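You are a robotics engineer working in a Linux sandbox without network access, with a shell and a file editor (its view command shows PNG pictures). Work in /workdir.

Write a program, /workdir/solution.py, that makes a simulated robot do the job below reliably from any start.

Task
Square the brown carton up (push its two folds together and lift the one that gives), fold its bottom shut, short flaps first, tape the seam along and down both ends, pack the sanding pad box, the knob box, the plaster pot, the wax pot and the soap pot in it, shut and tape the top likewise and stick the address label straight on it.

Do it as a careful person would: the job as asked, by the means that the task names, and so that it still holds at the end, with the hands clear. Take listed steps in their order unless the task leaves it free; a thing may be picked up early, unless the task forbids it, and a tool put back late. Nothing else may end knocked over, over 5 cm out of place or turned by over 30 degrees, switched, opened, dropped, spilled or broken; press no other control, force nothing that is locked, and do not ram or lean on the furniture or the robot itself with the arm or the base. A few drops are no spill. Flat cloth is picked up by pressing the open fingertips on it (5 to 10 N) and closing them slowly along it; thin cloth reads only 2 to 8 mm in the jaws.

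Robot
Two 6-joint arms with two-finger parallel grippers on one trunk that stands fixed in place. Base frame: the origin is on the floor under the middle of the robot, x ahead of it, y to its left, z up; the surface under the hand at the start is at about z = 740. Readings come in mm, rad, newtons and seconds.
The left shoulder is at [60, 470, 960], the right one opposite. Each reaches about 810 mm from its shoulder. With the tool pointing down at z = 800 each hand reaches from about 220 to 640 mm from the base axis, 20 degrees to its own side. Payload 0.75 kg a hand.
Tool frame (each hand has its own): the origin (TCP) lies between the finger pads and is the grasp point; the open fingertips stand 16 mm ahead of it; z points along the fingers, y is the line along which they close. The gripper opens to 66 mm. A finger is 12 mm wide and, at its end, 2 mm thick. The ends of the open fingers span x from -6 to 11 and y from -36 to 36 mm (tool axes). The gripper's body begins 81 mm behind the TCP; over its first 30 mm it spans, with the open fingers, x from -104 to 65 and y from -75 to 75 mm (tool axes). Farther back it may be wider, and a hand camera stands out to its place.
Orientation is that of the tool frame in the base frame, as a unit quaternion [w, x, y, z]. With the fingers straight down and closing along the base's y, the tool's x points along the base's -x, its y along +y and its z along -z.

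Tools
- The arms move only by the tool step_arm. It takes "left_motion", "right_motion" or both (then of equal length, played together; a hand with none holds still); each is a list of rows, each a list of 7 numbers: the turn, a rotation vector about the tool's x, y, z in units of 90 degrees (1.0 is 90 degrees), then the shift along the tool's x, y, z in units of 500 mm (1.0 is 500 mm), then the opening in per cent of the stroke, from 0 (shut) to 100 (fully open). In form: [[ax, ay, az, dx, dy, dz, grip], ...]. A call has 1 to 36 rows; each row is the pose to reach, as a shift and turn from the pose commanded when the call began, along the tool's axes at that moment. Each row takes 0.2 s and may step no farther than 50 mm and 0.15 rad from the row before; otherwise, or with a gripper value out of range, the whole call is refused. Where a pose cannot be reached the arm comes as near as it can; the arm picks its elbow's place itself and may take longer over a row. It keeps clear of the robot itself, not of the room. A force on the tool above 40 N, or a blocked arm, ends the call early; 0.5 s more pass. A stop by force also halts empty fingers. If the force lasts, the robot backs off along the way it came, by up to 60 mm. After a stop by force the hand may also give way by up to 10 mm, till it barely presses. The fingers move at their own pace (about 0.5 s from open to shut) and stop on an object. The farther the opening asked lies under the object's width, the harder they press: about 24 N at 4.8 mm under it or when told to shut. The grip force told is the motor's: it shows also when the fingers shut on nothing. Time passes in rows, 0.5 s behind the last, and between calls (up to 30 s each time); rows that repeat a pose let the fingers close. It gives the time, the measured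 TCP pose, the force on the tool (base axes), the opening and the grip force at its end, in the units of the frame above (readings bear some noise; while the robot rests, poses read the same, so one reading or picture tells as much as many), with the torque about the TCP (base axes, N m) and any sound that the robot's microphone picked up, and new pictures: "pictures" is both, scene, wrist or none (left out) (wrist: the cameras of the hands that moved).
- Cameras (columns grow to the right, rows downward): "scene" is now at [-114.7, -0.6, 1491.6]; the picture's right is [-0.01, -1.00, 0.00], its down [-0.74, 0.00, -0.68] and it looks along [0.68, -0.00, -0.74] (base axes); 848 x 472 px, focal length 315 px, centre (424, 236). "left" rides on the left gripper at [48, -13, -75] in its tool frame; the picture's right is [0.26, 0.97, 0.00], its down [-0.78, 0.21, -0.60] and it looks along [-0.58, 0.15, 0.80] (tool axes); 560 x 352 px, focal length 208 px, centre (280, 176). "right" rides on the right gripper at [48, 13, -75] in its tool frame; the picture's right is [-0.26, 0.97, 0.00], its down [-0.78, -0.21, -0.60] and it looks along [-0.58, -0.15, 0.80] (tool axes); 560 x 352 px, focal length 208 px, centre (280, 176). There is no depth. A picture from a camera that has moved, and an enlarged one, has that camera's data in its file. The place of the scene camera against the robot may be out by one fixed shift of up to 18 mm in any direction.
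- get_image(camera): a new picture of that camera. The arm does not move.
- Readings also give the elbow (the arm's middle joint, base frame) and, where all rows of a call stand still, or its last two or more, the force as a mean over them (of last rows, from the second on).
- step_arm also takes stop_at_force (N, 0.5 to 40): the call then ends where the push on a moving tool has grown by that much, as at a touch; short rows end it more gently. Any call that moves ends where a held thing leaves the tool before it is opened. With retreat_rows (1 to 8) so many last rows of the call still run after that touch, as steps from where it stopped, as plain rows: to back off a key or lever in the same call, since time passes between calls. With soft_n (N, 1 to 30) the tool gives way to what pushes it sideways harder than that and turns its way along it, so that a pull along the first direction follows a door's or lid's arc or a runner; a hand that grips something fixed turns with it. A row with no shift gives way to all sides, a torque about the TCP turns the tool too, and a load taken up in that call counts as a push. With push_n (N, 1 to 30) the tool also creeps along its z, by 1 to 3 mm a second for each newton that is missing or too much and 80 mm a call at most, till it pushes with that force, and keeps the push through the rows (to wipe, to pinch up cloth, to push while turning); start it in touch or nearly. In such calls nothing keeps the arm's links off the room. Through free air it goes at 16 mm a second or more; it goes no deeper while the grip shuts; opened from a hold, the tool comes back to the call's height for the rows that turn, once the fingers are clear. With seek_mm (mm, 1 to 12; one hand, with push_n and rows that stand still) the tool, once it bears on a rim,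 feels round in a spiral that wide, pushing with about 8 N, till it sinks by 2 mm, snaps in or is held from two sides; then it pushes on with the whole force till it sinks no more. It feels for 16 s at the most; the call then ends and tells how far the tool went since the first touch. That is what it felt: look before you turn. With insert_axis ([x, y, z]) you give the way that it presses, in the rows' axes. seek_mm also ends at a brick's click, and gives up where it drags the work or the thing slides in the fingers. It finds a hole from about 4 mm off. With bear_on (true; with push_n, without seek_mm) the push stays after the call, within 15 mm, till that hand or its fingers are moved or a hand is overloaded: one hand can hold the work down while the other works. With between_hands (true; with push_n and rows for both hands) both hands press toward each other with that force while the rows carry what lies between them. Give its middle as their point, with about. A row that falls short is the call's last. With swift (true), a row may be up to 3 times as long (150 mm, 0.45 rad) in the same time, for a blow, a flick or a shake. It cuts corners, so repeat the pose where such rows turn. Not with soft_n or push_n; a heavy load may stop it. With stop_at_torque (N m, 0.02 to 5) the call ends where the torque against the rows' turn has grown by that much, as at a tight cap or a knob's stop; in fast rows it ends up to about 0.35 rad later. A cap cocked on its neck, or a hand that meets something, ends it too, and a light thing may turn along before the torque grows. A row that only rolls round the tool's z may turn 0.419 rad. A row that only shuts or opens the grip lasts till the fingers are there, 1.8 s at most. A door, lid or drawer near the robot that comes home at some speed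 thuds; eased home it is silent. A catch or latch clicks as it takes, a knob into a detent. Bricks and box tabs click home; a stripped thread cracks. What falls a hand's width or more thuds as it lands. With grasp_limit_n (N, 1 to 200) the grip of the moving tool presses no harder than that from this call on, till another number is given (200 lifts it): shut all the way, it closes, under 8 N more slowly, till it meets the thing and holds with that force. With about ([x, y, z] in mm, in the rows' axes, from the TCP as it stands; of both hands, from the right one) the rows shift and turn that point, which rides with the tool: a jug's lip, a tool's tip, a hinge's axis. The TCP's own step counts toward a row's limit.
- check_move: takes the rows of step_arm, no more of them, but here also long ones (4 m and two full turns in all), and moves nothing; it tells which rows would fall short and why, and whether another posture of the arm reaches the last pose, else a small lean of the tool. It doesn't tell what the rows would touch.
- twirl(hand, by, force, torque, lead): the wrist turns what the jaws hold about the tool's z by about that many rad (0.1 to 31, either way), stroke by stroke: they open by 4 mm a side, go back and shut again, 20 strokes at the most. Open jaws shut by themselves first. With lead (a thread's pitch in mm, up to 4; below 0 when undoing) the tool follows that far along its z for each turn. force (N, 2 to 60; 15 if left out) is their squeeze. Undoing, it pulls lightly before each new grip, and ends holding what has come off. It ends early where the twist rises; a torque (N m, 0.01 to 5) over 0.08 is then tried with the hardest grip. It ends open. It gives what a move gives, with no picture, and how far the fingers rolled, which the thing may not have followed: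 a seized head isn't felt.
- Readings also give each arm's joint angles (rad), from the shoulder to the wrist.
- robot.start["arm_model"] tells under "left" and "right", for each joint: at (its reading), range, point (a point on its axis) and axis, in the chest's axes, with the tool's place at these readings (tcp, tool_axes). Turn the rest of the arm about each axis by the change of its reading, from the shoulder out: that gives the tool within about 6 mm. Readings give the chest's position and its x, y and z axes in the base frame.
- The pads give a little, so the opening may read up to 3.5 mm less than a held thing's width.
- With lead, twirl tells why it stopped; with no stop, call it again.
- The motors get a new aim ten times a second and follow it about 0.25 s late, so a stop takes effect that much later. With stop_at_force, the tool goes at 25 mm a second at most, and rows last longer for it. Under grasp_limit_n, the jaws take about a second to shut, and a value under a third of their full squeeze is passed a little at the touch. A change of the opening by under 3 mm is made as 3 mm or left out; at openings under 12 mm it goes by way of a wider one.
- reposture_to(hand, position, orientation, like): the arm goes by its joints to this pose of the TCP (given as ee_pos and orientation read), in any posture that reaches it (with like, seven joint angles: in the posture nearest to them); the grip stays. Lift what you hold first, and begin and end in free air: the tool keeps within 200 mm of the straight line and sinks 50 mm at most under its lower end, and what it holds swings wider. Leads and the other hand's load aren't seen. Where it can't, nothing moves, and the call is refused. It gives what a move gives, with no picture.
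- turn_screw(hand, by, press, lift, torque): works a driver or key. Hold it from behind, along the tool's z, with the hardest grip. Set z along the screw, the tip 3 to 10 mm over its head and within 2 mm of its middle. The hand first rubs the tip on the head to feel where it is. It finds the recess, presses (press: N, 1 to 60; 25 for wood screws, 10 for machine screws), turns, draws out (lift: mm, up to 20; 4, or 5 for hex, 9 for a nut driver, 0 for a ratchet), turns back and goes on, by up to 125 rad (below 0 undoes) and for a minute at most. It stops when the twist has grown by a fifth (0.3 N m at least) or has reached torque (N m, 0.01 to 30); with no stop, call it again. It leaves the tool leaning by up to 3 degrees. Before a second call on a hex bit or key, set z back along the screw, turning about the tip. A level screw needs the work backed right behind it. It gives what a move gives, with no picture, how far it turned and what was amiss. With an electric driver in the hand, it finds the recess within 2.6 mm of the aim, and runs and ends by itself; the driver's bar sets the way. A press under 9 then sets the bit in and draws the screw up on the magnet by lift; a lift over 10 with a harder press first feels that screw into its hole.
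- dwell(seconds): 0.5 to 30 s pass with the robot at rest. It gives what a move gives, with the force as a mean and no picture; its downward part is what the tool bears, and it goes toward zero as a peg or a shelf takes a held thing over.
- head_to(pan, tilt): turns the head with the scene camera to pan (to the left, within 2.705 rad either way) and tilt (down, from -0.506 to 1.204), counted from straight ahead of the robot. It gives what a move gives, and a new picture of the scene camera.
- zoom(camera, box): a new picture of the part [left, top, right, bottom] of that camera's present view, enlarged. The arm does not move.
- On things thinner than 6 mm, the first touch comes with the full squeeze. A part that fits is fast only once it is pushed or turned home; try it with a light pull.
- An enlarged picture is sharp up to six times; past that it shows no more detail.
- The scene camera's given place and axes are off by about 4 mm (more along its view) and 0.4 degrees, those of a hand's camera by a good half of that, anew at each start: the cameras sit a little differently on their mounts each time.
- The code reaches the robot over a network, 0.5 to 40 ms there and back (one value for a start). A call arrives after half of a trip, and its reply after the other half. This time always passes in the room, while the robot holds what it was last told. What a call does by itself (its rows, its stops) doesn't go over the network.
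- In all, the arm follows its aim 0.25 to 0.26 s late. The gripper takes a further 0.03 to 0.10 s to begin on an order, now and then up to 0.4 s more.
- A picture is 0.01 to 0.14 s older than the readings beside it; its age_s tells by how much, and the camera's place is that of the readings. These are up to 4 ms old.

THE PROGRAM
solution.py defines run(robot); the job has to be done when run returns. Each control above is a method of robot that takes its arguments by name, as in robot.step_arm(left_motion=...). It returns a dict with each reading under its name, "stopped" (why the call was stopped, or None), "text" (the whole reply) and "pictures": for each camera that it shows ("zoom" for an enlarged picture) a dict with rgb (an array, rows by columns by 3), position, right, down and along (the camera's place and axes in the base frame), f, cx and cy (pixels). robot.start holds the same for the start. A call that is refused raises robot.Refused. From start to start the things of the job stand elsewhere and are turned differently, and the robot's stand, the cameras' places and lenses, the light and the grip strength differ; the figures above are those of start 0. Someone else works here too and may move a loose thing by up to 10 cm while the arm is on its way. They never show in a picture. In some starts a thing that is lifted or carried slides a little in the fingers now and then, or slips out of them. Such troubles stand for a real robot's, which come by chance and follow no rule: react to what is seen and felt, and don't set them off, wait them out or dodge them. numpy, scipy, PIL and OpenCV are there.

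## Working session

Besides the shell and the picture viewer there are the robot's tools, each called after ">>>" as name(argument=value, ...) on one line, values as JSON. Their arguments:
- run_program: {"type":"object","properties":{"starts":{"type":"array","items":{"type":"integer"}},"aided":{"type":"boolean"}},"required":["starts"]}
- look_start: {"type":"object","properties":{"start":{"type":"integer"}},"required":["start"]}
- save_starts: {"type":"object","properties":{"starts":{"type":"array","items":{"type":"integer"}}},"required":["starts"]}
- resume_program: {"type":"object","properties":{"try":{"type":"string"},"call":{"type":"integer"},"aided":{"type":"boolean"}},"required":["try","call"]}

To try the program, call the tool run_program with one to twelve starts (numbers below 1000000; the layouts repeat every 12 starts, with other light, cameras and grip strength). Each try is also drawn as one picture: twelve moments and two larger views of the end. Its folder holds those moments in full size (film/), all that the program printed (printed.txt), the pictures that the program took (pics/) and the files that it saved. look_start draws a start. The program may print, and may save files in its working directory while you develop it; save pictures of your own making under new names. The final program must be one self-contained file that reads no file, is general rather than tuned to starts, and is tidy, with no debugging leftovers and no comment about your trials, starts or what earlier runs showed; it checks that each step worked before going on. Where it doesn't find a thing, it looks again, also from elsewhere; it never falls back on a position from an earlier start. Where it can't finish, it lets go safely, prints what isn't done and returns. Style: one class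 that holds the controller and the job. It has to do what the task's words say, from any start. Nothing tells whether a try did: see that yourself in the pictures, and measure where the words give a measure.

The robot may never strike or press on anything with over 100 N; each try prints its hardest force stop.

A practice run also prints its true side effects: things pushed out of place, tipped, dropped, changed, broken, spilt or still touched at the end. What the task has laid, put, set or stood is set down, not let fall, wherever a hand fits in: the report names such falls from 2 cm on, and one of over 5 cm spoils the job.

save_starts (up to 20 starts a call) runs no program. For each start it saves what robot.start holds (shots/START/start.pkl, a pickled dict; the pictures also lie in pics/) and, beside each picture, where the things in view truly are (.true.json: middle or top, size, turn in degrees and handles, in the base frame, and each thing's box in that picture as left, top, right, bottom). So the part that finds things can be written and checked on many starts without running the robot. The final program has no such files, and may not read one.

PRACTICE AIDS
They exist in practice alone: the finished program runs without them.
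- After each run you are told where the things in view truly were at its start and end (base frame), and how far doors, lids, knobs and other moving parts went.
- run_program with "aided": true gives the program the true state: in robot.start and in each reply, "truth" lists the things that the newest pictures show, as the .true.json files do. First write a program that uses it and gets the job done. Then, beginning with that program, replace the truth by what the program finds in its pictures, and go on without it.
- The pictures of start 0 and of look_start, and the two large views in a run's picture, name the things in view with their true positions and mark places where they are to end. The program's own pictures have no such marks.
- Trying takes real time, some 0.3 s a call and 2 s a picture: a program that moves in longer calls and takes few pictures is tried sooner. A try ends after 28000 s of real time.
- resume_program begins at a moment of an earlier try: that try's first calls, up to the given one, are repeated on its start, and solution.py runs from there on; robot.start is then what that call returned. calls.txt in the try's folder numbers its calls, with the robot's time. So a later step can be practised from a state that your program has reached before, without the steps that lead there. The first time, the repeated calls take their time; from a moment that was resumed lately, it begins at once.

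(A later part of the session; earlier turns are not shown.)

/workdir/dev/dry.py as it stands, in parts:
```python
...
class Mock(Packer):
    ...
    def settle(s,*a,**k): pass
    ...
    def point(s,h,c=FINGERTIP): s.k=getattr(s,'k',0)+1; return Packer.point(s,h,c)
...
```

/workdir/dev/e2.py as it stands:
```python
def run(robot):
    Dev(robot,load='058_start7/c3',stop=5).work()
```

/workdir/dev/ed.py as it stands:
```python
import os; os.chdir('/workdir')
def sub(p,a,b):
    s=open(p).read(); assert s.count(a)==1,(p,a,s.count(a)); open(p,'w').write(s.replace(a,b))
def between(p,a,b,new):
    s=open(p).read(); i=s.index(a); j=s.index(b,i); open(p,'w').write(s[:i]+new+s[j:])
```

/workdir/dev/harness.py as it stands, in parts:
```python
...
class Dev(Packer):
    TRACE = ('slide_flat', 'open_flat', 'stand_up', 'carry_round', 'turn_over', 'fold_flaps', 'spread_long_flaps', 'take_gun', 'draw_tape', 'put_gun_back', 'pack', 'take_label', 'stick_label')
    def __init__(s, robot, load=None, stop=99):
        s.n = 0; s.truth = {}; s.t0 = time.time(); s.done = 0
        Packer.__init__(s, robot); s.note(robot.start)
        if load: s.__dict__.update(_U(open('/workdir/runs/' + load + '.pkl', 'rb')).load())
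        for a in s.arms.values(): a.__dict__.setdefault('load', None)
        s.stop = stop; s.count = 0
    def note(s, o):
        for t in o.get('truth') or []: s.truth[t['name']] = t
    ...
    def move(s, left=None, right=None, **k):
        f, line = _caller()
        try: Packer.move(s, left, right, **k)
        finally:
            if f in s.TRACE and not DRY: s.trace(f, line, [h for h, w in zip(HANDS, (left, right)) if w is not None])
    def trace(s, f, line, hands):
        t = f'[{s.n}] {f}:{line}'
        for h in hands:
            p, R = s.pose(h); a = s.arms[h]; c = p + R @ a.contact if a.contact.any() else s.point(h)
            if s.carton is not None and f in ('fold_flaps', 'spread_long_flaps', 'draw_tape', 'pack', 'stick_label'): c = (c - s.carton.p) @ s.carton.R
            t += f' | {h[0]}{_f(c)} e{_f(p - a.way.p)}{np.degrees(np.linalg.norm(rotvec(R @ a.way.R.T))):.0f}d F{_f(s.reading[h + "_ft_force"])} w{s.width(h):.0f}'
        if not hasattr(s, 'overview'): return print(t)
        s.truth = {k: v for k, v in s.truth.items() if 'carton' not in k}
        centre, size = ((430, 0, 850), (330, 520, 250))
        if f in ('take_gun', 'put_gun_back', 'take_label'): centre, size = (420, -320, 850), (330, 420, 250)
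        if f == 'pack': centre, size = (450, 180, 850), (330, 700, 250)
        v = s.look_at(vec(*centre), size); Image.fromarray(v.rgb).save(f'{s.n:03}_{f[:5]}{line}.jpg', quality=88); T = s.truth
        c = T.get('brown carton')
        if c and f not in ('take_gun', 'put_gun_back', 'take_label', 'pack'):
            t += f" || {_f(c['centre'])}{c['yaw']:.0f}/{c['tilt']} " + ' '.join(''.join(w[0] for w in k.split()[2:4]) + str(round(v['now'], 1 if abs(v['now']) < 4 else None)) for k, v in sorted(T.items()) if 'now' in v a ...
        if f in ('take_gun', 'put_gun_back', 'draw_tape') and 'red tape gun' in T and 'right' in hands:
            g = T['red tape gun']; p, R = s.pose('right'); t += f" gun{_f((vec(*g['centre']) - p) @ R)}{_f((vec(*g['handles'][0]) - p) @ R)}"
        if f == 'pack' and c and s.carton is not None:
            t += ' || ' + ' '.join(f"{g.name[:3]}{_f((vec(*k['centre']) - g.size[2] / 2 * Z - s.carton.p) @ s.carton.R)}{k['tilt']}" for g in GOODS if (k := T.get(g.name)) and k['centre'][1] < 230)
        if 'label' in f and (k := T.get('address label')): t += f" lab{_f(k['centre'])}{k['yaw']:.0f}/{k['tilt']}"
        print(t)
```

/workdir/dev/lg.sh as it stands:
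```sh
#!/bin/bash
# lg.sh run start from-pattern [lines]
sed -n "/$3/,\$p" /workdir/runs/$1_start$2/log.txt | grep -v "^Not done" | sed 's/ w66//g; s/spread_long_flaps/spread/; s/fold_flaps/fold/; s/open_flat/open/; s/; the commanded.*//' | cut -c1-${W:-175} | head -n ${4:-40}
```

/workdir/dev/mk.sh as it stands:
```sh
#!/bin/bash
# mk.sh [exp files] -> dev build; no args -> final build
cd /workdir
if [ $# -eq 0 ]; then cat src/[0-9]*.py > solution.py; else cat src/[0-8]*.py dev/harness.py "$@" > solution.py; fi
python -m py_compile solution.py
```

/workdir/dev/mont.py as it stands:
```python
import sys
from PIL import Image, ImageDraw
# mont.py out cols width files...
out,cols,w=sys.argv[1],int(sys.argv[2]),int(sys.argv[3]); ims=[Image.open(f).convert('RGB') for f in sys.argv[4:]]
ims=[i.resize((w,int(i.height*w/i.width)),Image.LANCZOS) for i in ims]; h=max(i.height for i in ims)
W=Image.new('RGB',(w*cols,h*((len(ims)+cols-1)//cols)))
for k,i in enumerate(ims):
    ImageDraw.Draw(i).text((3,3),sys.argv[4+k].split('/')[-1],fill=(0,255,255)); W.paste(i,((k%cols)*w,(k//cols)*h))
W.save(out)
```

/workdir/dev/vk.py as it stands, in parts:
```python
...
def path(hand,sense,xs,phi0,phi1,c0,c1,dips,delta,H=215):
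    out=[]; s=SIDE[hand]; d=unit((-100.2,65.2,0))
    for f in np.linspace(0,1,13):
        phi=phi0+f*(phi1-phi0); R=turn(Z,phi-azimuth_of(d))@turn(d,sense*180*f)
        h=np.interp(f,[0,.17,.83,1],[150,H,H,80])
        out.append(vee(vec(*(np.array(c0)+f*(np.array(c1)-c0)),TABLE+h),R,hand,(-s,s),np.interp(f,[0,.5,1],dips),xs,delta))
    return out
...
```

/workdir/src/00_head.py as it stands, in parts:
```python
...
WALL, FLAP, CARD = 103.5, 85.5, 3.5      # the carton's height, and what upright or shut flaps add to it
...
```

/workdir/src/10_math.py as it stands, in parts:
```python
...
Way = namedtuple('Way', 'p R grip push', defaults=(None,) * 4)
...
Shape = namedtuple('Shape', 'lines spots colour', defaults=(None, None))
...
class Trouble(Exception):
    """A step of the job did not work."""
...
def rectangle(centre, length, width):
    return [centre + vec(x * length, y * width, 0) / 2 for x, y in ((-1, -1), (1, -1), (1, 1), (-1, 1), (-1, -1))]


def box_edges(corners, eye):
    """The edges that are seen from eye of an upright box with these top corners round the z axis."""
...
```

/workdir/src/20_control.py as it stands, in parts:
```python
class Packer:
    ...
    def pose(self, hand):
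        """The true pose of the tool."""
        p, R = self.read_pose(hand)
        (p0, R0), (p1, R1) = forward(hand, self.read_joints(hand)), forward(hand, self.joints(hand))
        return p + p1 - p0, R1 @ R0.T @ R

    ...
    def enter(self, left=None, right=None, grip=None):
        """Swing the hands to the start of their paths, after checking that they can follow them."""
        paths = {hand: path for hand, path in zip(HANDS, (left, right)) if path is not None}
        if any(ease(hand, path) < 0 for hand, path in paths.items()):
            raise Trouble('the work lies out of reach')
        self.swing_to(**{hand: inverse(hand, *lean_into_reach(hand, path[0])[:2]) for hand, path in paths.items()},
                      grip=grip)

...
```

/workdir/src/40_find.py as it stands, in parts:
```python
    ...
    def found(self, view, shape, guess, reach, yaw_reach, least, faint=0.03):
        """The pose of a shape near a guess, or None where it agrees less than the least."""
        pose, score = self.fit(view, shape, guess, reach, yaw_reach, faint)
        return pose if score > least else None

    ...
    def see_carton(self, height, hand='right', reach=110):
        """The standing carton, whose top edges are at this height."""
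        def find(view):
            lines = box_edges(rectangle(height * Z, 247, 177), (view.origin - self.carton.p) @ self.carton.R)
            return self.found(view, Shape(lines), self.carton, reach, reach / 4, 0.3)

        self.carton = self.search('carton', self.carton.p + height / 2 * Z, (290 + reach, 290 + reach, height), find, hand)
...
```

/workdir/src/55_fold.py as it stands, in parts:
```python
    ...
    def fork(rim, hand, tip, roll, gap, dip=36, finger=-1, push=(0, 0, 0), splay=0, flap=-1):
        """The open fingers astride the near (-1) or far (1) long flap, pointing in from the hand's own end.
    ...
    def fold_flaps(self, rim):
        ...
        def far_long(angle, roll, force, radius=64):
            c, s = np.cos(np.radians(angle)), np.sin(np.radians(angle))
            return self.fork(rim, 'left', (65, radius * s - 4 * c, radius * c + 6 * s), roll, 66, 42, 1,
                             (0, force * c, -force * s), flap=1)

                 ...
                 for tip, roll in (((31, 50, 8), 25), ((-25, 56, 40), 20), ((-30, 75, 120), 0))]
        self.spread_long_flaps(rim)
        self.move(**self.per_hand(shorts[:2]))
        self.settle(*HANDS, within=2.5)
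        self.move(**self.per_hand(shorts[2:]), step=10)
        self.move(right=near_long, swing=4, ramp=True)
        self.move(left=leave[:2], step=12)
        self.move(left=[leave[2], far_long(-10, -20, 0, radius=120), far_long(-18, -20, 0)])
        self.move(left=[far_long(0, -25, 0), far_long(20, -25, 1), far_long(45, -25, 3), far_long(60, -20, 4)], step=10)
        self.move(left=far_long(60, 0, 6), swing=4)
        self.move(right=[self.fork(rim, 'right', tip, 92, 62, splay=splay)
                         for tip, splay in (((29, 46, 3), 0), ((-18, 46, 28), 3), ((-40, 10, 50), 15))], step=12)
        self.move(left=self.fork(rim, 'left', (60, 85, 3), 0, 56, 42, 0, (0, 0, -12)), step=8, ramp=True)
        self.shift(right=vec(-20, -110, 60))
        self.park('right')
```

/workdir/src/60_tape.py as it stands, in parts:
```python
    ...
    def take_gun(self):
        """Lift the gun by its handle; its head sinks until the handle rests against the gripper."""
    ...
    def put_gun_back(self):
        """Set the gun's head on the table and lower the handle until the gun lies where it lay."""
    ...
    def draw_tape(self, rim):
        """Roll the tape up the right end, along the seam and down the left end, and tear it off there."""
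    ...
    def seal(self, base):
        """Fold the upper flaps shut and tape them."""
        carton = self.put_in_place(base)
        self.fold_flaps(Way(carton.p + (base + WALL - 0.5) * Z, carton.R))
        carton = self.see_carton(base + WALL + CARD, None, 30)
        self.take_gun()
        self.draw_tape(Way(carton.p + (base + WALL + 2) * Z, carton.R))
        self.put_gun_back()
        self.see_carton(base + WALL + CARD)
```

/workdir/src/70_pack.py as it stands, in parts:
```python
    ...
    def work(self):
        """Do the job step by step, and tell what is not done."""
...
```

```bash
cd /workdir && python - <<'E'
import sys; sys.path.insert(0,'dev')
from ed import *
sub('src/40_find.py',"""            lines = box_edges(rectangle(height * Z, 247, 177), (view.origin - self.carton.p) @ self.carton.R)
            return self.found(view, Shape(lines), self.carton, reach, reach / 4, 0.3)
""","""            lines = box_edges(rectangle(height * Z, 247, 177), (view.origin - self.carton.p) @ self.carton.R)
            return self.found(view, Shape([(a, b) for a, b in lines if a[2] or b[2]]), self.carton, reach, reach / 4, 0.32)
""")
sub('src/55_fold.py',"far_long(45, -25, 3), far_long(60, -20, 4)], step=10)\n        self.move(left=far_long(60, 0, 6), swing=4)","far_long(45, -25, 3), far_long(62, -20, 4)], step=10)\n        self.move(left=far_long(69, 0, 6, radius=70), swing=4)")
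sub('src/55_fold.py',"self.fork(rim, 'left', (60, 85, 3), 0, 56,","self.fork(rim, 'left', (60, 72, 3), 0, 52,")
open('src/55_fold.py','a').write('''
    def hold_shut(self, base):
        """See that the left hand holds the long flaps down astride the seam, or press them down anew."""
        for _ in range(3):
            carton = self.see_carton(base + WALL + CARD, None, 50)
            rim = Way(carton.p + (base + WALL - 0.5) * Z, carton.R)
            along, aside, up = (self.point('left') - rim.p) @ rim.R
            if abs(along + 60) < 20 and abs(aside) < 14 and up < 13:
                return Way(rim.p + 2.5 * Z, rim.R)
            if up < 70:
                self.move(left=Way(self.pose('left')[0] + (90 - up) * Z, push=0 * Z), step=12)
            above, shut = (self.fork(rim, 'left', (60, 85, up), 0, gap, 42, 0, (0, 0, -force))
                           for up, gap, force in ((80, 66, 0), (3, 52, 12)))
            self.enter(left=[above, shut], grip=100.0)
            self.settle('left')
            self.move(left=shut, step=8, ramp=True)
        raise Trouble('the flaps do not shut')
''')
between('src/60_tape.py',"        carton = self.see_carton(base + WALL + CARD, None, 30)","        self.put_gun_back()\n        self.see","""        rim = self.hold_shut(base)
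        self.take_gun()
        self.draw_tape(rim)
""")
sub('dev/harness.py',"'fold_flaps', 'spread_long_flaps', 'take_gun'","'fold_flaps', 'hold_shut', 'spread_long_flaps', 'take_gun'")
sub('dev/harness.py',"f in ('fold_flaps', 'spread_long_flaps', 'draw_tape'","f in ('fold_flaps', 'hold_shut', 'spread_long_flaps', 'draw_tape'")
E
python dev/dry.py 0 | grep -E -v "deck"; dev/mk.sh dev/e2.py
```

```text
0    goal [420.  96.] -87 t 676 calls 251
bottom draw_tape:1101 HANDS 0:14
bottom draw_tape:1102 HANDS 0:13
ad box pack:1175 left soap pot 0:-0
he top draw_tape:1094 right leaflet swing 0:14
he top draw_tape:1101 HANDS 0:14
he top draw_tape:1102 HANDS 0:13
```

>>> resume_program(try="058_start7", call=142, aided=true)

```text
start 7: the program ran to its end; ended at 400 s after 135 calls; force stops 0; side effects: none; picture: runs/061_start7/film.png
truly, at the start (base frame, mm): brown carton middle [471.0, 67.0, 742.0], turned -107.0 degrees; sanding pad box middle [400.0, 382.0, 766.0], turned -179.0 degrees; brown carton inside top [429.0, 80.0, 828.0], turned -107.0 degrees; knob box middle [442.0, 471.0, 769.0], turned -179.0 degrees; plaster pot middle [443.0, 293.0, 780.0], turned -179.0 degrees; wax pot middle [356.0, 470.0, 769.0], turned -179.0 degrees; soap pot middle [356.0, 292.0, 783.0], turned -179.0 degrees; address label middle [448.0, -448.0, 815.0], turned -84.0 degrees; brown carton back bottom flap middle [332.0, -68.0, 752.0], turned to 0.0 degrees (shut 90.0, open 0.0); brown carton back wall middle [421.0, -96.0, 752.0], turned to 178.0 degrees (shut 90.0, open 0.0); brown carton front bottom flap middle [381.0, 94.0, 742.0], turned to 0.0 degrees (shut 90.0, open 0.0); brown carton left bottom flap middle [395.0, 127.0, 749.0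], turned to 0.0 degrees (shut 90.0, open 0.0); brown carton left wall middle [481.0, 100.0, 749.0], turned to 2.0 degrees (shut 90.0, open 0.0); brown carton back top flap middle [511.0, -123.0, 752.0], turned to 0.0 degrees (shut 90.0, open 0.0); goods board middle [400.0, 382.0, 744.0], turned -179.0 degrees; brown carton front top flap middle [561.0, 39.0, 742.0], turned to 0.0 degrees (shut 90.0, open 0.0)
truly, at the end (base frame, mm): brown carton middle [487.0, -42.0, 793.0], turned -111.0 degrees; sanding pad box middle [400.0, 382.0, 766.0], turned -179.0 degrees; knob box middle [442.0, 471.0, 769.0], turned -179.0 degrees; plaster pot middle [443.0, 293.0, 780.0], turned -179.0 degrees; wax pot middle [356.0, 470.0, 769.0], turned -179.0 degrees; soap pot middle [356.0, 292.0, 783.0], turned -179.0 degrees; address label middle [448.0, -448.0, 815.0], turned -84.0 degrees; label feeder middle [473.0, -445.0, 777.0], turned -84.0 degrees; goods board middle [400.0, 382.0, 744.0], turned -179.0 degrees; red tape gun middle [423.0, -298.0, 769.0], turned -2.0 degrees
truly, parts that move: brown carton back bottom flap turns from 90 (shut) to 0 (open) degrees: 0 at the start, -6.4 to 90.3 on the way, 90.2 at the end; brown carton back wall turns from 90 (shut) to 0 (open) degrees: 178 at the start, 90.5 to 178 on the way, 90.8 at the end; brown carton front bottom flap turns from 90 (shut) to 0 (open) degrees: 0 at the start, -8.1 to 90.1 on the way, 90 at the end; brown carton left bottom flap turns from 90 (shut) to 0 (open) degrees: 0 at the start, -1.4 to 107.3 on the way, 89.8 at the end; brown carton left wall turns from 90 (shut) to 0 (open) degrees: 2 at the start, 2 to 89.5 on the way, 89.2 at the end; brown carton back top flap turns from 90 (shut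) to 0 (open) degrees: 0 at the start, -2.2 to 1 on the way, 0 at the end; brown carton front top flap turns from 90 (shut) to 0 (open) degrees: 0 at the start, 0 to 1 on the way, 0.8 at the end; brown carton right bottom flap turns from 90 (shut) to 0 (open) degrees: 0.4 at the start, 0.4 to 108.3 on the way, 89.8 at the end
```

```bash
cd /workdir && W=190 dev/lg.sh 061 7 'fold:25' 80
```

```text
(no output)
```

```bash
cd /workdir && W=190 dev/lg.sh 061 7 'fold:2[46]' 80
```

```text
(no output)
```

```bash
cd /workdir && W=185 dev/lg.sh 061 7 'fold_flaps:25' 80
```

```text
[161] fold:25 | r(66,-43,199) e(-8,4,-4)3d F(-3,1,16) w49 || (330,-110,876)-37/90 bb-1.4 fb60 lb107 lw88 rb100
[163] fold:26 | l(-140,-62,236) e(-3,-1,1)1d F(1,-6,-2) || (333,-108,878)-39/90 bb-1.4 fb62 lb88 lw89 rb105
[165] fold:27 | l(-50,78,259) e(-1,2,5)0d F(1,1,3) || (333,-108,878)-39/90 bb-1.4 fb62 lb88 lw90 rb105
[167] fold:28 | l(-43,4,237) e(6,1,7)1d F(4,2,8) || (333,-125,876)-33/90 bb46 fb65 lb89 lw88 rb105
[169] fold:29 | l(-50,-5,224) e(8,2,7)1d F(4,0,11) || (333,-125,876)-33/90 bb54 fb66 lb89 lw88 rb105
[171] fold:30 | r(141,-67,261) e(0,2,0)0d F(10,3,1) w62 || (333,-130,880)-31/90 bb56 fb65 lb89 lw88 rb89
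[173] fold:32 | l(-58,-16,194) e(-1,-3,5)1d F(0,0,16) w52 || (335,-133,876)-33/90 bb90 fb90 lb90 lw89 rb90
[175] fold:33 | r(197,-168,320) e(-1,-1,-1)0d F(8,1,2) w62 || (335,-133,876)-33/90 bb90 fb90 lb90 lw89 rb90
[178] see carton (388,-62)-32.7 0.41  | true (382,-60)-33.0
[179] see tape gun (422,-300)-1.0 0.69  | true (422,-298)0.0
[181] take_gun:6 | r(380,-310,828) e(4,7,5)1d F(1,-0,2) w46 gun(43,-12,76)(-50,6,75)
      check [-2.  -1.3] 0.81
[188] take_gun:11 | r(373,-321,748) e(-1,-3,1)1d F(1,1,2) w46 gun(50,-25,-5)(-43,-5,-5)
[191] take_gun:13 | r(373,-319,745) e(-0,-0,-2)1d F(-0,-1,4) w22 gun(51,-23,-8)(-42,-1,-8)
[193] take_gun:22 | r(445,-323,999) e(-3,-2,-14)2d F(-0,0,-8) w22 gun(47,-22,35)(-16,-4,-34)
[196] draw_tape:19 | r(146,-3,120) e(-0,1,-11)1d F(10,7,-1) w22 || (335,-133,876)-32/90 bb90 fb90 lb90 lw89 rb90 gun(47,-12,37)(-16,5,-32)
[201] draw_tape:21 | r(130,4,134) e(-1,2,3)1d F(12,2,-1) w22 || (336,-132,876)-32/90 bb90 fb90 lb90 lw89 rb90 gun(46,-13,37)(-16,7,-32)
   [203] !! heard: rip, rip
[203] draw_tape:22 | r(122,2,182) e(-5,6,1)2d F(-1,-5,-9) w22 || (335,-132,877)-32/90 bb90 fb90 lb90 lw89 rb90 gun(46,-16,37)(-16,8,-32)
[205] draw_tape:23 | r(130,-10,193) e(4,-5,-8)1d F(11,5,-0) w22 || (336,-132,876)-32/90 bb90 fb90 lb90 lw89 rb90 gun(47,-13,37)(-15,6,-32)
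   [207] !! heard: rip
[207] draw_tape:24 | r(95,0,200) e(3,-3,-1)1d F(-2,-4,0) w22 || (336,-132,876)-32/90 bb90 fb90 lb90 lw89 rb90 gun(45,-15,33)(-17,9,-35)
   [209] !! heard: rip
[209] draw_tape:25 | r(54,-1,200) e(-1,-3,0)1d F(-1,-5,1) w22 || (336,-132,876)-32/90 bb90 fb90 lb90 lw89 rb90 gun(47,-16,34)(-16,8,-35)
[211] draw_tape:26 | l(-13,63,214) e(-4,-1,0)1d F(-6,4,-0) w0 || (336,-132,876)-32/90 bb90 fb90 lb90 lw89 rb90
[213] draw_tape:28 | l(-9,60,194) e(-1,-2,5)2d F(-2,4,16) w0 || (334,-135,876)-32/90 bb90 bt-2.0 fb90 lb90 lw89 rb90
   [215] !! heard: rip, rip
[215] draw_tape:29 | r(-32,-1,200) e(-3,-2,-0)1d F(-1,-7,-1) w22 || (334,-135,876)-33/90 bb90 bt-2.1 fb90 lb90 lw89 rb90 gun(47,-16,32)(-16,8,-35)
   [217] !! heard: rip, rip
[217] draw_tape:30 | r(-108,1,198) e(-2,-1,-1)1d F(2,-6,1) w22 || (334,-135,876)-33/90 bb90 bt-2.1 fb90 lb90 lw89 rb90 gun(47,-16,31)(-15,8,-36)
   [219] !! heard: rip
[219] draw_tape:31 | r(-138,8,191) e(-3,2,7)2d F(-2,3,-1) w22 || (334,-136,876)-33/90 bb90 bt-2.2 fb90 lb90 lw89 rb90 gun(49,-13,31)(-14,4,-37)
   [221] !! heard: rip
[221] draw_tape:33 | r(-122,2,185) e(6,1,9)4d F(-6,15,-3) w23 || (335,-136,876)-32/90 bb90 bt-2.0 fb90 lb90 lw89 rb90 gun(51,-7,33)(-14,-1,-36)
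[223] draw_tape:35 | r(-121,2,173) e(8,1,15)4d F(-3,3,-2) w23 || (335,-136,876)-32/90 bb90 bt-2.0 fb90 lb90 lw89 rb90 gun(51,-7,32)(-14,-1,-35)
   [225] !! heard: rip
[225] draw_tape:35 | r(-121,2,151) e(9,2,16)4d F(-4,4,-0) w23 || (335,-136,876)-32/90 bb90 bt-2.0 fb90 lb90 lw89 rb90 gun(51,-7,32)(-15,-1,-36)
[227] draw_tape:35 | r(-121,2,130) e(10,4,15)4d F(-4,4,-1) w23 || (335,-136,876)-32/90 bb90 bt-2.0 fb90 lb90 lw89 rb90 gun(51,-7,32)(-14,-1,-36)
[229] draw_tape:36 | r(-137,3,129) e(-7,9,17)5d F(-6,12,-0) w23 || (336,-137,876)-32/90 bb90 bt-1.9 fb90 lb90 lw89 rb90 gun(53,-6,32)(-15,0,-34)
   [231] !! heard: snap
[231] draw_tape:37 | r(-201,-14,178) e(-1,1,0)2d F(-1,0,-7) w23 || (336,-137,876)-32/90 bb90 bt-1.9 fb90 lb90 lw89 rb90 gun(53,-7,36)(-12,1,-34)
[233] draw_tape:38 | l(-12,91,226) e(-1,2,-2)0d F(-1,1,-4) w0 | r(-184,-13,219) e(1,-0,2)2d F(0,-0,-9) w23 || (339,-129,876)-32/90 bb90 bt1.0 fb90 lb90 lw89 rb90 gun(53,-7,37)(-12,2,-34
[235] draw_tape:39 | l(-104,207,295) e(4,-1,7)1d F(6,-3,1) w0 || (339,-129,876)-32/90 bb90 bt1.0 fb90 lb90 lw89 rb90
[238] draw_tape:41 | r(155,-21,231) e(0,-8,4)1d F(-10,-5,-9) w22 || (339,-129,876)-32/90 bb90 fb90 lb90 rb90 gun(50,-10,41)(-14,2,-29)
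[241] put_gun_back:5 | r(598,-358,810) e(5,-2,7)2d F(1,1,-1) w22 gun(52,-20,39)(-12,-6,-31)
[244] put_gun_back:7 | r(591,-355,771) e(1,0,2)1d F(1,-0,-2) w22 gun(51,-20,39)(-12,-5,-30)
[246] put_gun_back:9 | r(373,-316,762) e(3,2,1)0d F(2,-0,1) w22 gun(58,-21,-1)(-36,-3,-9)
[249] put_gun_back:12 | r(368,-317,749) e(-1,2,-0)1d F(0,-0,2) w22 gun(57,-22,-5)(-36,-4,-7)
[251] put_gun_back:13 | r(367,-317,749) e(-1,1,-0)0d F(1,-1,2) w46 gun(57,-21,-4)(-36,-3,-4)
[253] put_gun_back:15 | r(370,-318,950) e(-4,-0,-3)1d F(-0,-1,-4) w46 gun(57,-20,196)(-37,-3,197)
[256] see carton (386,-57)-31.8 0.46  | true ?
== saved c4 at call 256 t 366.3 wall 377
== step 5 turn the carton over
[257] see carton (386,-57)-31.8 0.46  | true ?
[259] turn_over:19 | l(317,94,850) e(5,-1,4)1d F(1,-0,3) | r(458,-210,843) e(-3,0,-3)0d F(-0,-1,1) || (339,-129,876)-32/90 lb90 lw89 rb90
[261] turn_over:20 | l(330,62,847) e(2,1,1)1d F(-2,4,2) | r(441,-174,843) e(-2,2,-3)1d F(6,2,-3) || (339,-129,876)-32/90 ft0.8 lb90 lw89 rb90
[265] turn_over:22 | l(334,52,845) e(1,1,-1)0d F(-5,11,4) | r(440,-170,848) e(1,-5,2)1d F(9,-7,-3) || (338,-130,877)-30/90 lb90 lw89 rb90
[268] turn_over:23 | l(390,105,856) e(5,3,1)1d F(1,8,2) | r(435,-134,857) e(-0,-1,2)0d F(9,-6,-3) || (489,-43,826)-112/91 ft0.8 lb90 lw89 rb90
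[270] turn_over:25 | l(390,104,827) e(5,2,4)1d F(-2,12,6) | r(434,-134,827) e(-1,-2,4)0d F(-2,-12,4) || (489,-43,796)-112/91 ft0.8 lb90 lw89 rb90
[272] turn_over:26 | l(377,143,830) e(1,-3,2)1d F(3,-3,-4) | r(445,-176,828) e(1,-0,1)0d F(6,3,-4) || (487,-42,793)-111/90 lb90 lw89 rb90
[274] turn_over:27 | l(374,141,1030) e(-2,-0,-0)0d F(1,1,-4) | r(441,-175,1029) e(-2,-4,-1)0d F(1,-1,-3) || (487,-42,793)-111/90 ft0.8 lw89 rb90
[277] see carton (411,-14)-111.3 0.48  | true (406,-12)-111.0
== saved c5 at call 277 t 399.6 wall 447
```

```bash
cd /workdir/runs/061_start7; python ../../dev/mont.py /workdir/tmp/m.jpg 2 800 239_draw_41.jpg 256_see.png 269_turn_23.jpg 277_see.png
```

```text
(no output)
```

View /workdir/tmp/m.jpg

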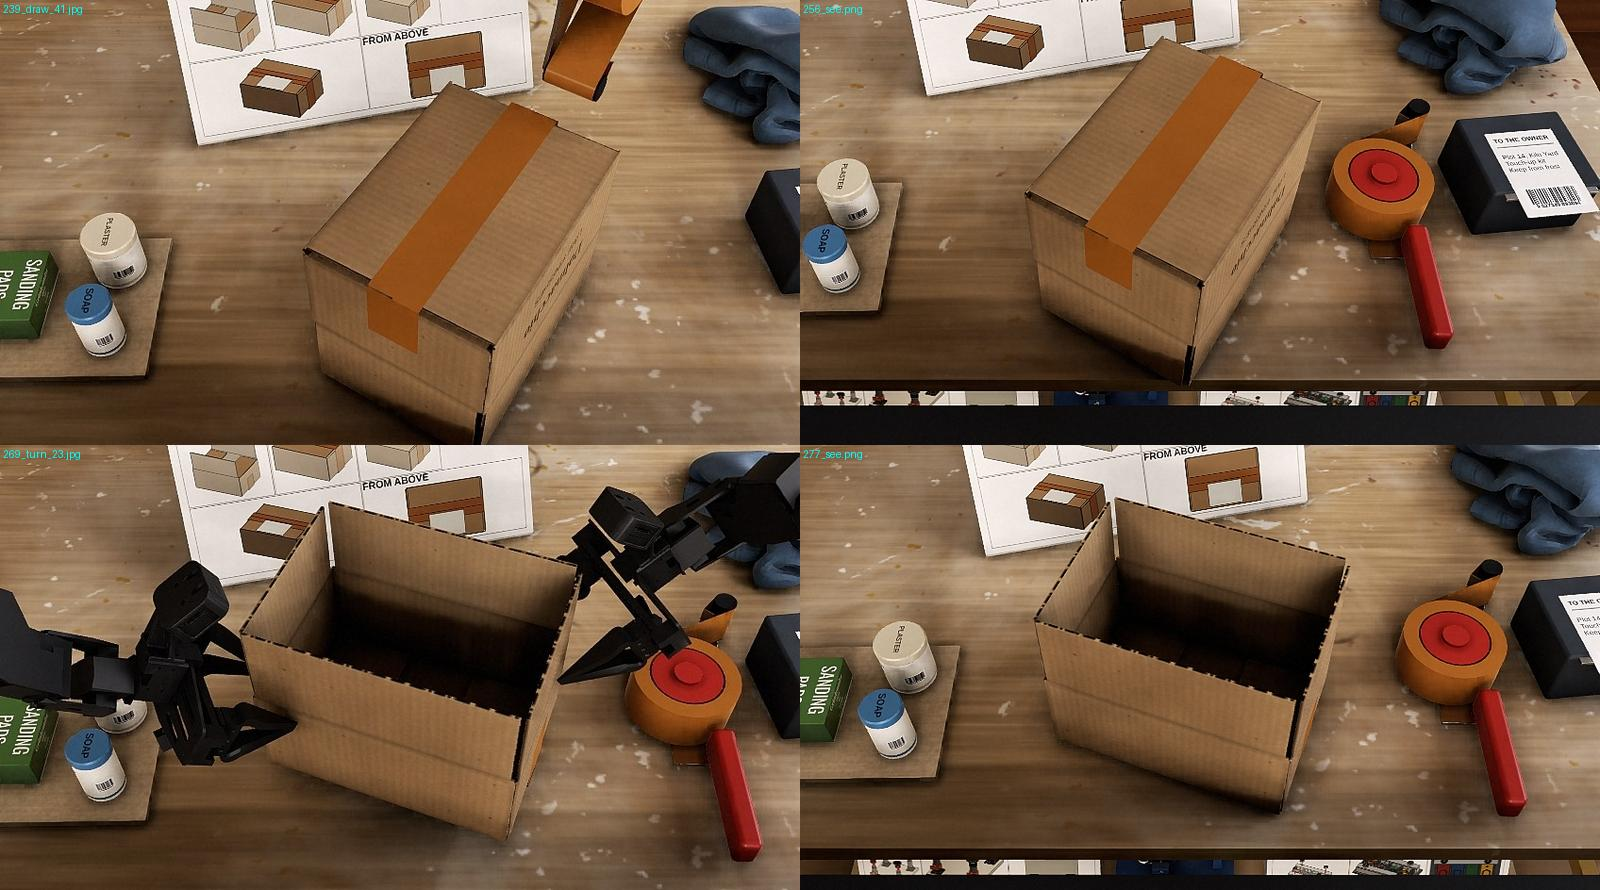

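```bash
cd /workdir; cat > dev/e2.py <<'E'
def run(robot):
    Dev(robot,load='061_start7/c5',stop=12).work()
E
dev/mk.sh dev/e2.py
```

```text
(no output)
```

>>> resume_program(try="061_start7", call=277, aided=true)

```text
start 7: the program ran to its end; ended at 673 s after 235 calls; force stops 0; side effects: parcel back is still touched; parcel back bottom is still touched; parcel back top is still touched; parcel right top is still touched; picture: runs/062_start7/film.png
truly, at the start (base frame, mm): brown carton middle [471.0, 67.0, 742.0], turned -107.0 degrees; sanding pad box middle [400.0, 382.0, 766.0], turned -179.0 degrees; brown carton inside top [429.0, 80.0, 828.0], turned -107.0 degrees; knob box middle [442.0, 471.0, 769.0], turned -179.0 degrees; plaster pot middle [443.0, 293.0, 780.0], turned -179.0 degrees; wax pot middle [356.0, 470.0, 769.0], turned -179.0 degrees; soap pot middle [356.0, 292.0, 783.0], turned -179.0 degrees; address label middle [448.0, -448.0, 815.0], turned -84.0 degrees; brown carton back bottom flap middle [332.0, -68.0, 752.0], turned to 0.0 degrees (shut 90.0, open 0.0); brown carton back wall middle [421.0, -96.0, 752.0], turned to 178.0 degrees (shut 90.0, open 0.0); brown carton front bottom flap middle [381.0, 94.0, 742.0], turned to 0.0 degrees (shut 90.0, open 0.0); brown carton left bottom flap middle [395.0, 127.0, 749.0], turned to 0.0 degrees (shut 90.0, open 0.0); brown carton left wall middle [481.0, 100.0, 749.0], turned to 2.0 degrees (shut 90.0, open 0.0); brown carton back top flap middle [511.0, -123.0, 752.0], turned to 0.0 degrees (shut 90.0, open 0.0); goods board middle [400.0, 382.0, 744.0], turned -179.0 degrees; brown carton front top flap middle [561.0, 39.0, 742.0], turned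 to 0.0 degrees (shut 90.0, open 0.0)
truly, at the end (base frame, mm): brown carton middle [322.0, -648.0, 924.0], turned -130.0 degrees; soap pot middle [215.0, -553.0, 825.0], turned -9.0 degrees; address label middle [448.0, -448.0, 815.0], turned -84.0 degrees; brown carton right top flap middle [237.0, -601.0, 1007.0], turned to 88.0 degrees (shut 90.0, open 0.0); brown carton back top flap middle [230.0, -517.0, 954.0], turned to 47.3 degrees (shut 90.0, open 0.0); brown carton right wall middle [204.0, -656.0, 1016.0], turned to 89.2 degrees (shut 90.0, open 0.0); brown carton front top flap middle [333.0, -571.0, 968.0], turned to 35.1 degrees (shut 90.0, open 0.0); brown carton back wall middle [173.0, -560.0, 907.0], turned to 90.8 degrees (shut 90.0, open 0.0); brown carton left top flap middle [295.0, -534.0, 877.0], turned to 86.9 degrees (shut 90.0, open 0.0); red tape gun middle [417.0, -327.0, 769.0], turned 0.0 degrees; label feeder middle [473.0, -445.0, 777.0], turned -84.0 degrees; goods board middle [400.0, 382.0, 744.0], turned -179.0 degrees; carton leaflet middle [777.0, 62.0, 873.0], turned -76.0 degrees
truly, parts that move: brown carton back bottom flap turns from 90 (shut) to 0 (open) degrees: 0 at the start, -6.4 to 90.3 on the way, 89.9 at the end; brown carton back wall turns from 90 (shut) to 0 (open) degrees: 178 at the start, 90.5 to 178 on the way, 90.8 at the end; brown carton front bottom flap turns from 90 (shut) to 0 (open) degrees: 0 at the start, -8.1 to 90.1 on the way, 90 at the end; brown carton left bottom flap turns from 90 (shut) to 0 (open) degrees: 0 at the start, -1.4 to 107.3 on the way, 89.7 at the end; brown carton left wall turns from 90 (shut) to 0 (open) degrees: 2 at the start, 2 to 89.5 on the way, 89.2 at the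 end; brown carton back top flap turns from 90 (shut) to 0 (open) degrees: 0 at the start, -10.1 to 64.9 on the way, 47.3 at the end; brown carton front top flap turns from 90 (shut) to 0 (open) degrees: 0 at the start, -5.9 to 71.7 on the way, 35.1 at the end; brown carton right bottom flap turns from 90 (shut) to 0 (open) degrees: 0.4 at the start, 0.4 to 108.3 on the way, 89.7 at the end
```

```bash
cd /workdir && W=170 dev/lg.sh 062 7 'step 6' 90
```

```text
== step 6 pack the sanding pad box
[278] see carton (411,-14)-111.3 0.48  | true (406,-12)-111.0
[283] carry_round:5 | l(455,100,891) e(0,0,-4)0d F(0,-1,5) w2 | r(366,-128,894) e(-0,-0,-1)0d F(1,2,5) w3 || (487,-42,792)-111/90 ft0.8 lb90 lw89 rb90
[285] carry_round:6 | l(310,45,902) e(-1,3,-5)1d F(-4,8,-2) w2 | r(496,-111,903) e(-4,-0,-5)1d F(-8,-4,-2) w3 || (452,39,802)-40/90 ft0.8 lb90 lw89 rb90
[287] carry_round:8 | l(311,44,891) e(1,2,-3)1d F(1,-1,2) w2 | r(499,-111,894) e(-1,-0,-0)0d F(1,2,5) w3 || (455,39,793)-40/90 ft0.8 lb90 lw89 rb90
[289] carry_round:9 | l(311,45,891) e(1,2,-4)0d F(2,-1,2) w40 | r(499,-111,894) e(-1,-0,-0)0d F(1,1,1) w40 || (455,39,793)-40/90 ft0.8 lb90 lw89 rb90
[291] carry_round:10 | l(310,45,965) e(-1,3,-9)1d F(1,-0,-4) w40 | r(498,-113,965) e(-1,-2,-8)1d F(-1,-1,-4) w40 || (455,39,793)-40/90 ft0.8 lw89 rb90
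[294] see carton (405,-32)-39.6 0.46  | true (400,-29)-40.0
[295] see sanding pad box (410,379)0.0 (454,468)0.0 (451,288)0.0 (366,466)0.0 (364,288)0.0 0.75  | true (400,382)-179.0
[297] pack:6 | l(-231,337,82) e(-1,-3,-3)1d F(1,1,1) || 
      check [-0.7  0. ] 0.27
      check [ 0.  -0.7] 0.51
[305] pack:11 | l(-256,322,27) e(3,1,4)0d F(1,-1,2) || 
[308] pack:13 | l(-258,318,22) e(-1,-1,-1)1d F(5,-0,6) w48 || 
[310] pack:16 | l(44,-2,217) e(-5,1,-8)1d F(-5,8,-2) w48 || san(37,-2,204)13
[312] pack:17 | l(67,2,144) e(-0,2,-8)1d F(-8,12,-2) w48 || san(60,1,132)1
[317] pack:19 | l(69,2,31) e(1,1,1)0d F(2,-1,0) w48 || san(62,1,19)0
[321] pack:21 | l(72,-2,27) e(1,-3,6)1d F(2,-1,2) w48 || san(65,-3,14)1
[323] pack:22 | l(71,-2,25) e(1,-3,4)1d F(-4,8,2) w59 || san(65,-3,7)0
[325] pack:23 | l(68,-2,146) e(-2,-1,-6)1d F(1,0,-3) w59 || san(65,-3,7)0
[327] pack:24 | l(48,-3,225) e(-3,-2,-0)0d F(6,-10,0) w59 || san(65,-3,7)0
== saved c6 at call 329 t 468.0 wall 180
== step 7 pack the knob box
[330] see carton (403,-31)-39.6 0.47  | true (400,-28)-40.0
[331] see knob box (454,468)0.0 (451,288)0.0 (366,466)0.0 (364,288)0.0 0.74  | true (442,471)-179.0
[333] pack:6 | l(-295,441,92) e(3,-4,3)1d F(2,1,2) || san(67,-2,7)0
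      check [0. 2.] 0.17
      check [-0.7 -0.7] 0.60
[341] pack:11 | l(-278,420,30) e(2,2,2)0d F(2,1,1) || san(67,-2,7)0
[344] pack:13 | l(-279,416,28) e(-1,-1,-0)0d F(-2,1,3) w49 || san(67,-2,7)0
[346] pack:16 | l(48,-2,225) e(-4,1,-5)1d F(-5,8,-3) w49 || san(67,-2,7)0 kno(40,-2,208)14
[348] pack:17 | l(70,2,149) e(-1,2,-3)1d F(-8,12,-2) w49 || san(67,-2,7)0 kno(63,1,132)1
[351] pack:19 | l(74,0,73) e(2,-1,4)0d F(1,-2,2) w49 || san(67,-2,7)0 kno(67,-1,56)0
[356] pack:21 | l(72,0,61) e(-0,1,1)0d F(-5,7,1) w49 || san(67,-2,7)0 kno(63,0,43)0
[358] pack:22 | l(70,1,58) e(-1,2,-2)0d F(-6,11,1) w59 || san(67,-2,7)0 kno(63,-0,41)0
[360] pack:23 | l(72,-1,146) e(-1,-1,-6)0d F(-0,-1,-4) w59 || san(67,-2,7)0 kno(63,-0,41)0
[362] pack:24 | l(51,-3,232) e(-2,-2,2)0d F(7,-9,1) w59 || san(67,-2,7)0 kno(63,-0,41)0
== saved c7 at call 364 t 507.3 wall 287
== step 8 pack the plaster pot
[365] see carton (403,-31)-39.6 0.47  | true (400,-28)-40.0
[366] see plaster pot (451,288)0.0 (366,466)0.0 (364,288)0.0 0.73  | true (443,293)-179.0
[368] pack:6 | l(-177,309,116) e(3,-4,6)1d F(1,1,2) || san(67,-2,7)0 kno(63,-0,41)0
      check [0.7 0. ] 0.77
      check [0.  0.7] 0.62
[376] pack:11 | l(-169,276,53) e(-2,2,3)0d F(0,-0,3) || san(67,-2,7)0 kno(63,-0,41)0
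[380] pack:13 | l(-166,276,51) e(0,-1,1)0d F(1,0,0) w53 || san(67,-2,7)0 kno(63,-0,41)0
[382] pack:16 | l(-30,40,246) e(-0,3,-6)1d F(-4,9,-4) w53 || san(67,-2,7)0 kno(63,-0,41)0 pla(-36,36,205)13
[384] pack:17 | l(-9,41,154) e(1,3,-5)1d F(-6,11,-3) w53 || san(67,-2,7)0 kno(63,-0,41)0 pla(-18,38,113)1
[389] pack:19 | l(-3,36,57) e(3,-5,3)1d F(-2,4,-0) w53 || san(67,-2,7)0 kno(63,-0,41)0 pla(-11,32,16)0
[394] pack:21 | l(-9,39,48) e(-0,2,3)1d F(-4,10,1) w53 || san(67,-2,7)0 kno(63,-0,41)0 pla(-19,35,7)1
[396] pack:22 | l(-8,39,50) e(0,1,5)1d F(-5,9,2) w63 || san(67,-2,7)0 kno(63,-0,41)0 pla(-15,36,5)4
[398] pack:23 | l(-10,39,160) e(-1,1,1)1d F(-0,0,-3) w63 || san(67,-2,7)0 kno(63,-0,41)0 pla(-15,36,5)4
[400] pack:24 | l(-30,37,256) e(-2,0,4)1d F(5,-8,1) w63 || san(67,-2,7)0 kno(63,-0,41)0 pla(-15,36,5)4
== saved c8 at call 402 t 549.5 wall 388
== step 9 pack the wax pot
[403] see carton (403,-31)-39.6 0.46  | true (400,-28)-40.0
[404] see wax pot (366,466)0.0 (364,288)0.0 0.72  | true (356,470)-179.0
[406] pack:6 | l(-338,361,103) e(-3,-3,6)1d F(0,0,2) || san(67,-2,7)0 kno(63,-0,41)0 pla(-15,36,5)4
      check [0.  1.3] 0.58
      check [0. 0.] 0.61
[414] pack:11 | l(-342,361,29) e(3,-1,1)1d F(1,1,1) || san(67,-2,7)0 kno(63,-0,41)0 pla(-15,36,5)4
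[418] pack:13 | l(-345,359,27) e(-0,-0,-1)0d F(4,-1,-0) w53 || san(67,-2,7)0 kno(63,-0,41)0 pla(-15,36,5)4
[420] pack:16 | l(-83,4,227) e(2,5,-3)2d F(-5,9,-4) w53 || san(67,-2,7)0 kno(63,-0,41)0 pla(-15,36,5)4 wax(-88,2,211)14
[422] pack:17 | l(-64,3,108) e(1,6,-3)2d F(-8,12,-1) w53 || san(67,-2,7)0 kno(63,-0,41)0 pla(-15,36,5)4 wax(-70,2,91)1
[425] pack:19 | l(-57,-1,36) e(3,-1,1)1d F(2,-2,2) w53 || san(67,-2,7)0 kno(63,-0,41)0 pla(-15,36,5)4 wax(-63,-3,19)1
[430] pack:21 | l(-60,-2,28) e(1,-0,2)1d F(-2,1,1) w53 || san(67,-2,7)0 kno(63,-0,41)0 pla(-15,36,5)4 wax(-66,-4,12)1
[432] pack:22 | l(-61,-2,27) e(0,-0,1)1d F(2,-4,1) w63 || san(67,-2,7)0 kno(63,-0,41)0 pla(-15,36,5)4 wax(-66,-4,7)0
[434] pack:23 | l(-62,-2,111) e(-1,1,-0)1d F(0,0,-3) w63 || san(67,-2,7)0 kno(63,-0,41)0 pla(-15,36,5)4 wax(-66,-4,7)0
[436] pack:24 | l(-80,0,232) e(2,1,2)0d F(6,-10,2) w63 || san(67,-2,7)0 kno(63,-0,41)0 pla(-15,36,5)4 wax(-66,-4,7)0
== saved c9 at call 438 t 585.8 wall 451
== step 10 pack the soap pot
[439] see carton (403,-31)-39.6 0.46  | true (400,-28)-40.0
[440] see soap pot (364,288)0.0 0.72  | true (356,292)-179.0
[442] pack:6 | l(-233,186,126) e(0,-4,8)1d F(0,-1,2) || san(67,-2,7)0 kno(63,-0,41)0 pla(-15,36,5)4 wax(-66,-4,7)0
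      check [0. 0.] 0.74
      check [-5.4 -3.3] 0.24
[448] pack:11 | l(-234,222,55) e(1,1,-1)0d F(1,-2,1) || san(67,-2,7)0 kno(63,-0,41)0 pla(-15,36,5)4 wax(-66,-4,7)0
[453] pack:13 | l(-234,222,56) e(0,1,0)0d F(1,-1,0) w41 || san(67,-2,7)0 kno(63,-0,41)0 pla(-15,36,5)4 wax(-66,-4,7)0
[455] pack:16 | l(-29,-41,251) e(-7,0,-7)1d F(-6,7,-3) w41 || san(67,-2,7)0 kno(63,-0,41)0 pla(-15,36,5)4 wax(-66,-4,7)0 soa(-32,-42,205)13
[457] pack:17 | l(-9,-38,145) e(-5,2,-5)1d F(-6,9,-2) w41 || san(67,-2,7)0 kno(63,-0,41)0 pla(-15,36,5)4 wax(-66,-4,7)0 soa(-15,-40,99)1
[462] pack:19 | l(0,-35,62) e(4,-0,2)1d F(1,-1,2) w41 || san(67,-2,7)0 kno(63,-0,41)0 pla(-15,36,5)4 wax(-66,-4,7)0 soa(-5,-36,15)1
[465] pack:21 | l(-2,-38,52) e(1,-1,1)1d F(1,-1,1) w41 || san(67,-2,7)0 kno(63,-0,41)0 pla(-15,36,5)4 wax(-66,-4,7)0 soa(-8,-39,5)1
[467] pack:22 | l(-2,-38,52) e(0,-1,1)1d F(1,-1,2) w51 || san(67,-2,7)0 kno(63,-0,41)0 pla(-15,36,5)4 wax(-66,-4,7)0 soa(-8,-40,4)0
[469] pack:23 | l(-4,-37,144) e(-1,0,-7)1d F(0,0,-4) w51 || san(67,-2,7)0 kno(63,-0,41)0 pla(-15,36,5)4 wax(-66,-4,7)0 soa(-8,-40,4)0
[471] pack:24 | l(-20,-40,258) e(1,-4,0)0d F(6,-8,1) w51 || san(67,-2,7)0 kno(63,-0,41)0 pla(-15,36,5)4 wax(-66,-4,7)0 soa(-8,-40,4)0
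== saved c10 at call 473 t 623.5 wall 545
== step 11 shut and tape the top
[474] see carton (403,-31)-39.6 0.46  | true (400,-29)-40.0
[476] spread:5 | l(-1,84,174) e(-2,-2,3)1d F(1,-1,2) w36 | r(1,-86,171) e(1,0,-0)0d F(2,1,2) w36 || (455,39,792)-40/90 bb90 fb90 ft0.8 lw89
[481] spread:7 | l(1,107,169) e(-9,-13,0)1d F(3,-9,-2) w36 | r(-0,-119,168) e(2,3,-1)1d F(9,8,-2) w37 || (452,37,793)-40/90 bb90 bt-10 fb90 ft-6 lw89
```

```bash
cd /workdir && W=200 dev/lg.sh 062 7 'step 11' 90 | sed 's/bb90 fb90 //'; cd runs/062_start7;  python ../../dev/mont.py /workdir/tmp/m.jpg 3 600 474_see.png 4[89]*fold_2[4589].jpg 50*fold_3[02].jpg; ls 4[89]* 5*
```

```text
== step 11 shut and tape the top
[474] see carton (403,-31)-39.6 0.46  | true (400,-29)-40.0
[476] spread:5 | l(-1,84,174) e(-2,-2,3)1d F(1,-1,2) w36 | r(1,-86,171) e(1,0,-0)0d F(2,1,2) w36 || (455,39,792)-40/90 ft0.8 lw89
[481] spread:7 | l(1,107,169) e(-9,-13,0)1d F(3,-9,-2) w36 | r(-0,-119,168) e(2,3,-1)1d F(9,8,-2) w37 || (452,37,793)-40/90 bb90 bt-10 fb90 ft-6 lw89
[483] spread:8 | l(-0,90,235) e(-1,-1,-3)1d F(0,-0,-4) w36 | r(0,-91,233) e(0,-0,-5)1d F(1,-2,-3) w36 || (452,37,792)-40/90 bb90 bt-1.4 ft-1.4 lw89
[485] fold:22 | l(-131,-74,165) e(-0,-1,2)0d F(-0,-1,2) | r(134,-75,163) e(0,-3,0)0d F(3,1,1) || (452,37,792)-40/90 bt-1.4 lw89 rb90
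[490] fold:24 | l(-76,-65,110) e(5,2,-3)1d F(3,-3,15) | r(71,-71,111) e(-8,5,-2)3d F(-10,-1,17) w64 || (452,36,792)-40/90 bb90 bt2.6 lb90 lt107 lw89 rb90 rt102
[492] fold:25 | r(66,-43,115) e(-8,4,-5)3d F(-8,-1,14) w52 || (452,34,792)-41/90 bb90 bt62 lb90 lt107 lw89 rb90 rt101
   [494] STOPPED stopped in row 7 (right hand): the held thing left the tool
[495] fold:26 | l(-136,-62,154) e(0,-3,2)1d F(2,-6,-3) || (452,33,792)-41/90 bb90 bt65 ft-1.4 lt88 lw89 rb90 rt102
[497] fold:27 | l(-47,78,173) e(0,0,2)1d F(1,0,2) || (452,33,792)-41/90 bb90 bt65 fb90 ft-1.4 lt88 rb90 rt102
[499] fold:28 | l(-46,2,148) e(3,1,2)1d F(0,7,6) || (452,33,792)-41/90 bb90 bt65 ft60 lt88 lw89 rb90 rt102
[501] fold:29 | l(-55,-17,132) e(-3,-4,-1)0d F(2,0,5) || (452,33,792)-41/90 bt65 ft72 lb90 lt89 lw89 rb90 rt102
[503] fold:30 | r(137,-65,168) e(-1,7,-10)1d F(13,6,-7) w63 || (535,-56,813)-57/88 bb90 bt45 ft36 lt87 lw89 rb90 rt88
[505] fold:32 | l(-68,-18,90) e(-9,1,-16)2d F(0,-1,2) w52 || (535,-56,813)-57/88 bt45 ft36 lb90 lt87 lw89 rb90 rt88
[507] fold:33 | r(197,-165,230) e(1,1,-8)1d F(12,1,-7) w63 || (524,-177,869)-58/88 bb90 bt44 ft36 lw89 rb90 rt88
   [509] STOPPED stopped in row 9 (right hand): the held thing left the tool
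[511] see carton None 0.12  | true (296,-390)-130.0
Trying to shut and tape the top: the carton is not seen.
== FAILED shut and tape the top
[511] fail:0 | l(341,-0,829) e(-7,2,-17)2d F(2,-2,2) w52 | r(221,-556,1007) e(10,1,9)3d F(9,-2,5) w62 || (322,-648,924)-130/96 bb90 bt47 ft35 lt87 rb90 rt88
482_sprea7.jpg
484_sprea8.jpg
486_fold_22.jpg
491_fold_24.jpg
493_fold_25.jpg
496_fold_26.jpg
498_fold_27.jpg
500_fold_28.jpg
502_fold_29.jpg
504_fold_30.jpg
506_fold_32.jpg
508_fold_33.jpg
511_see.png
511_see.view
512_fail0.jpg
```

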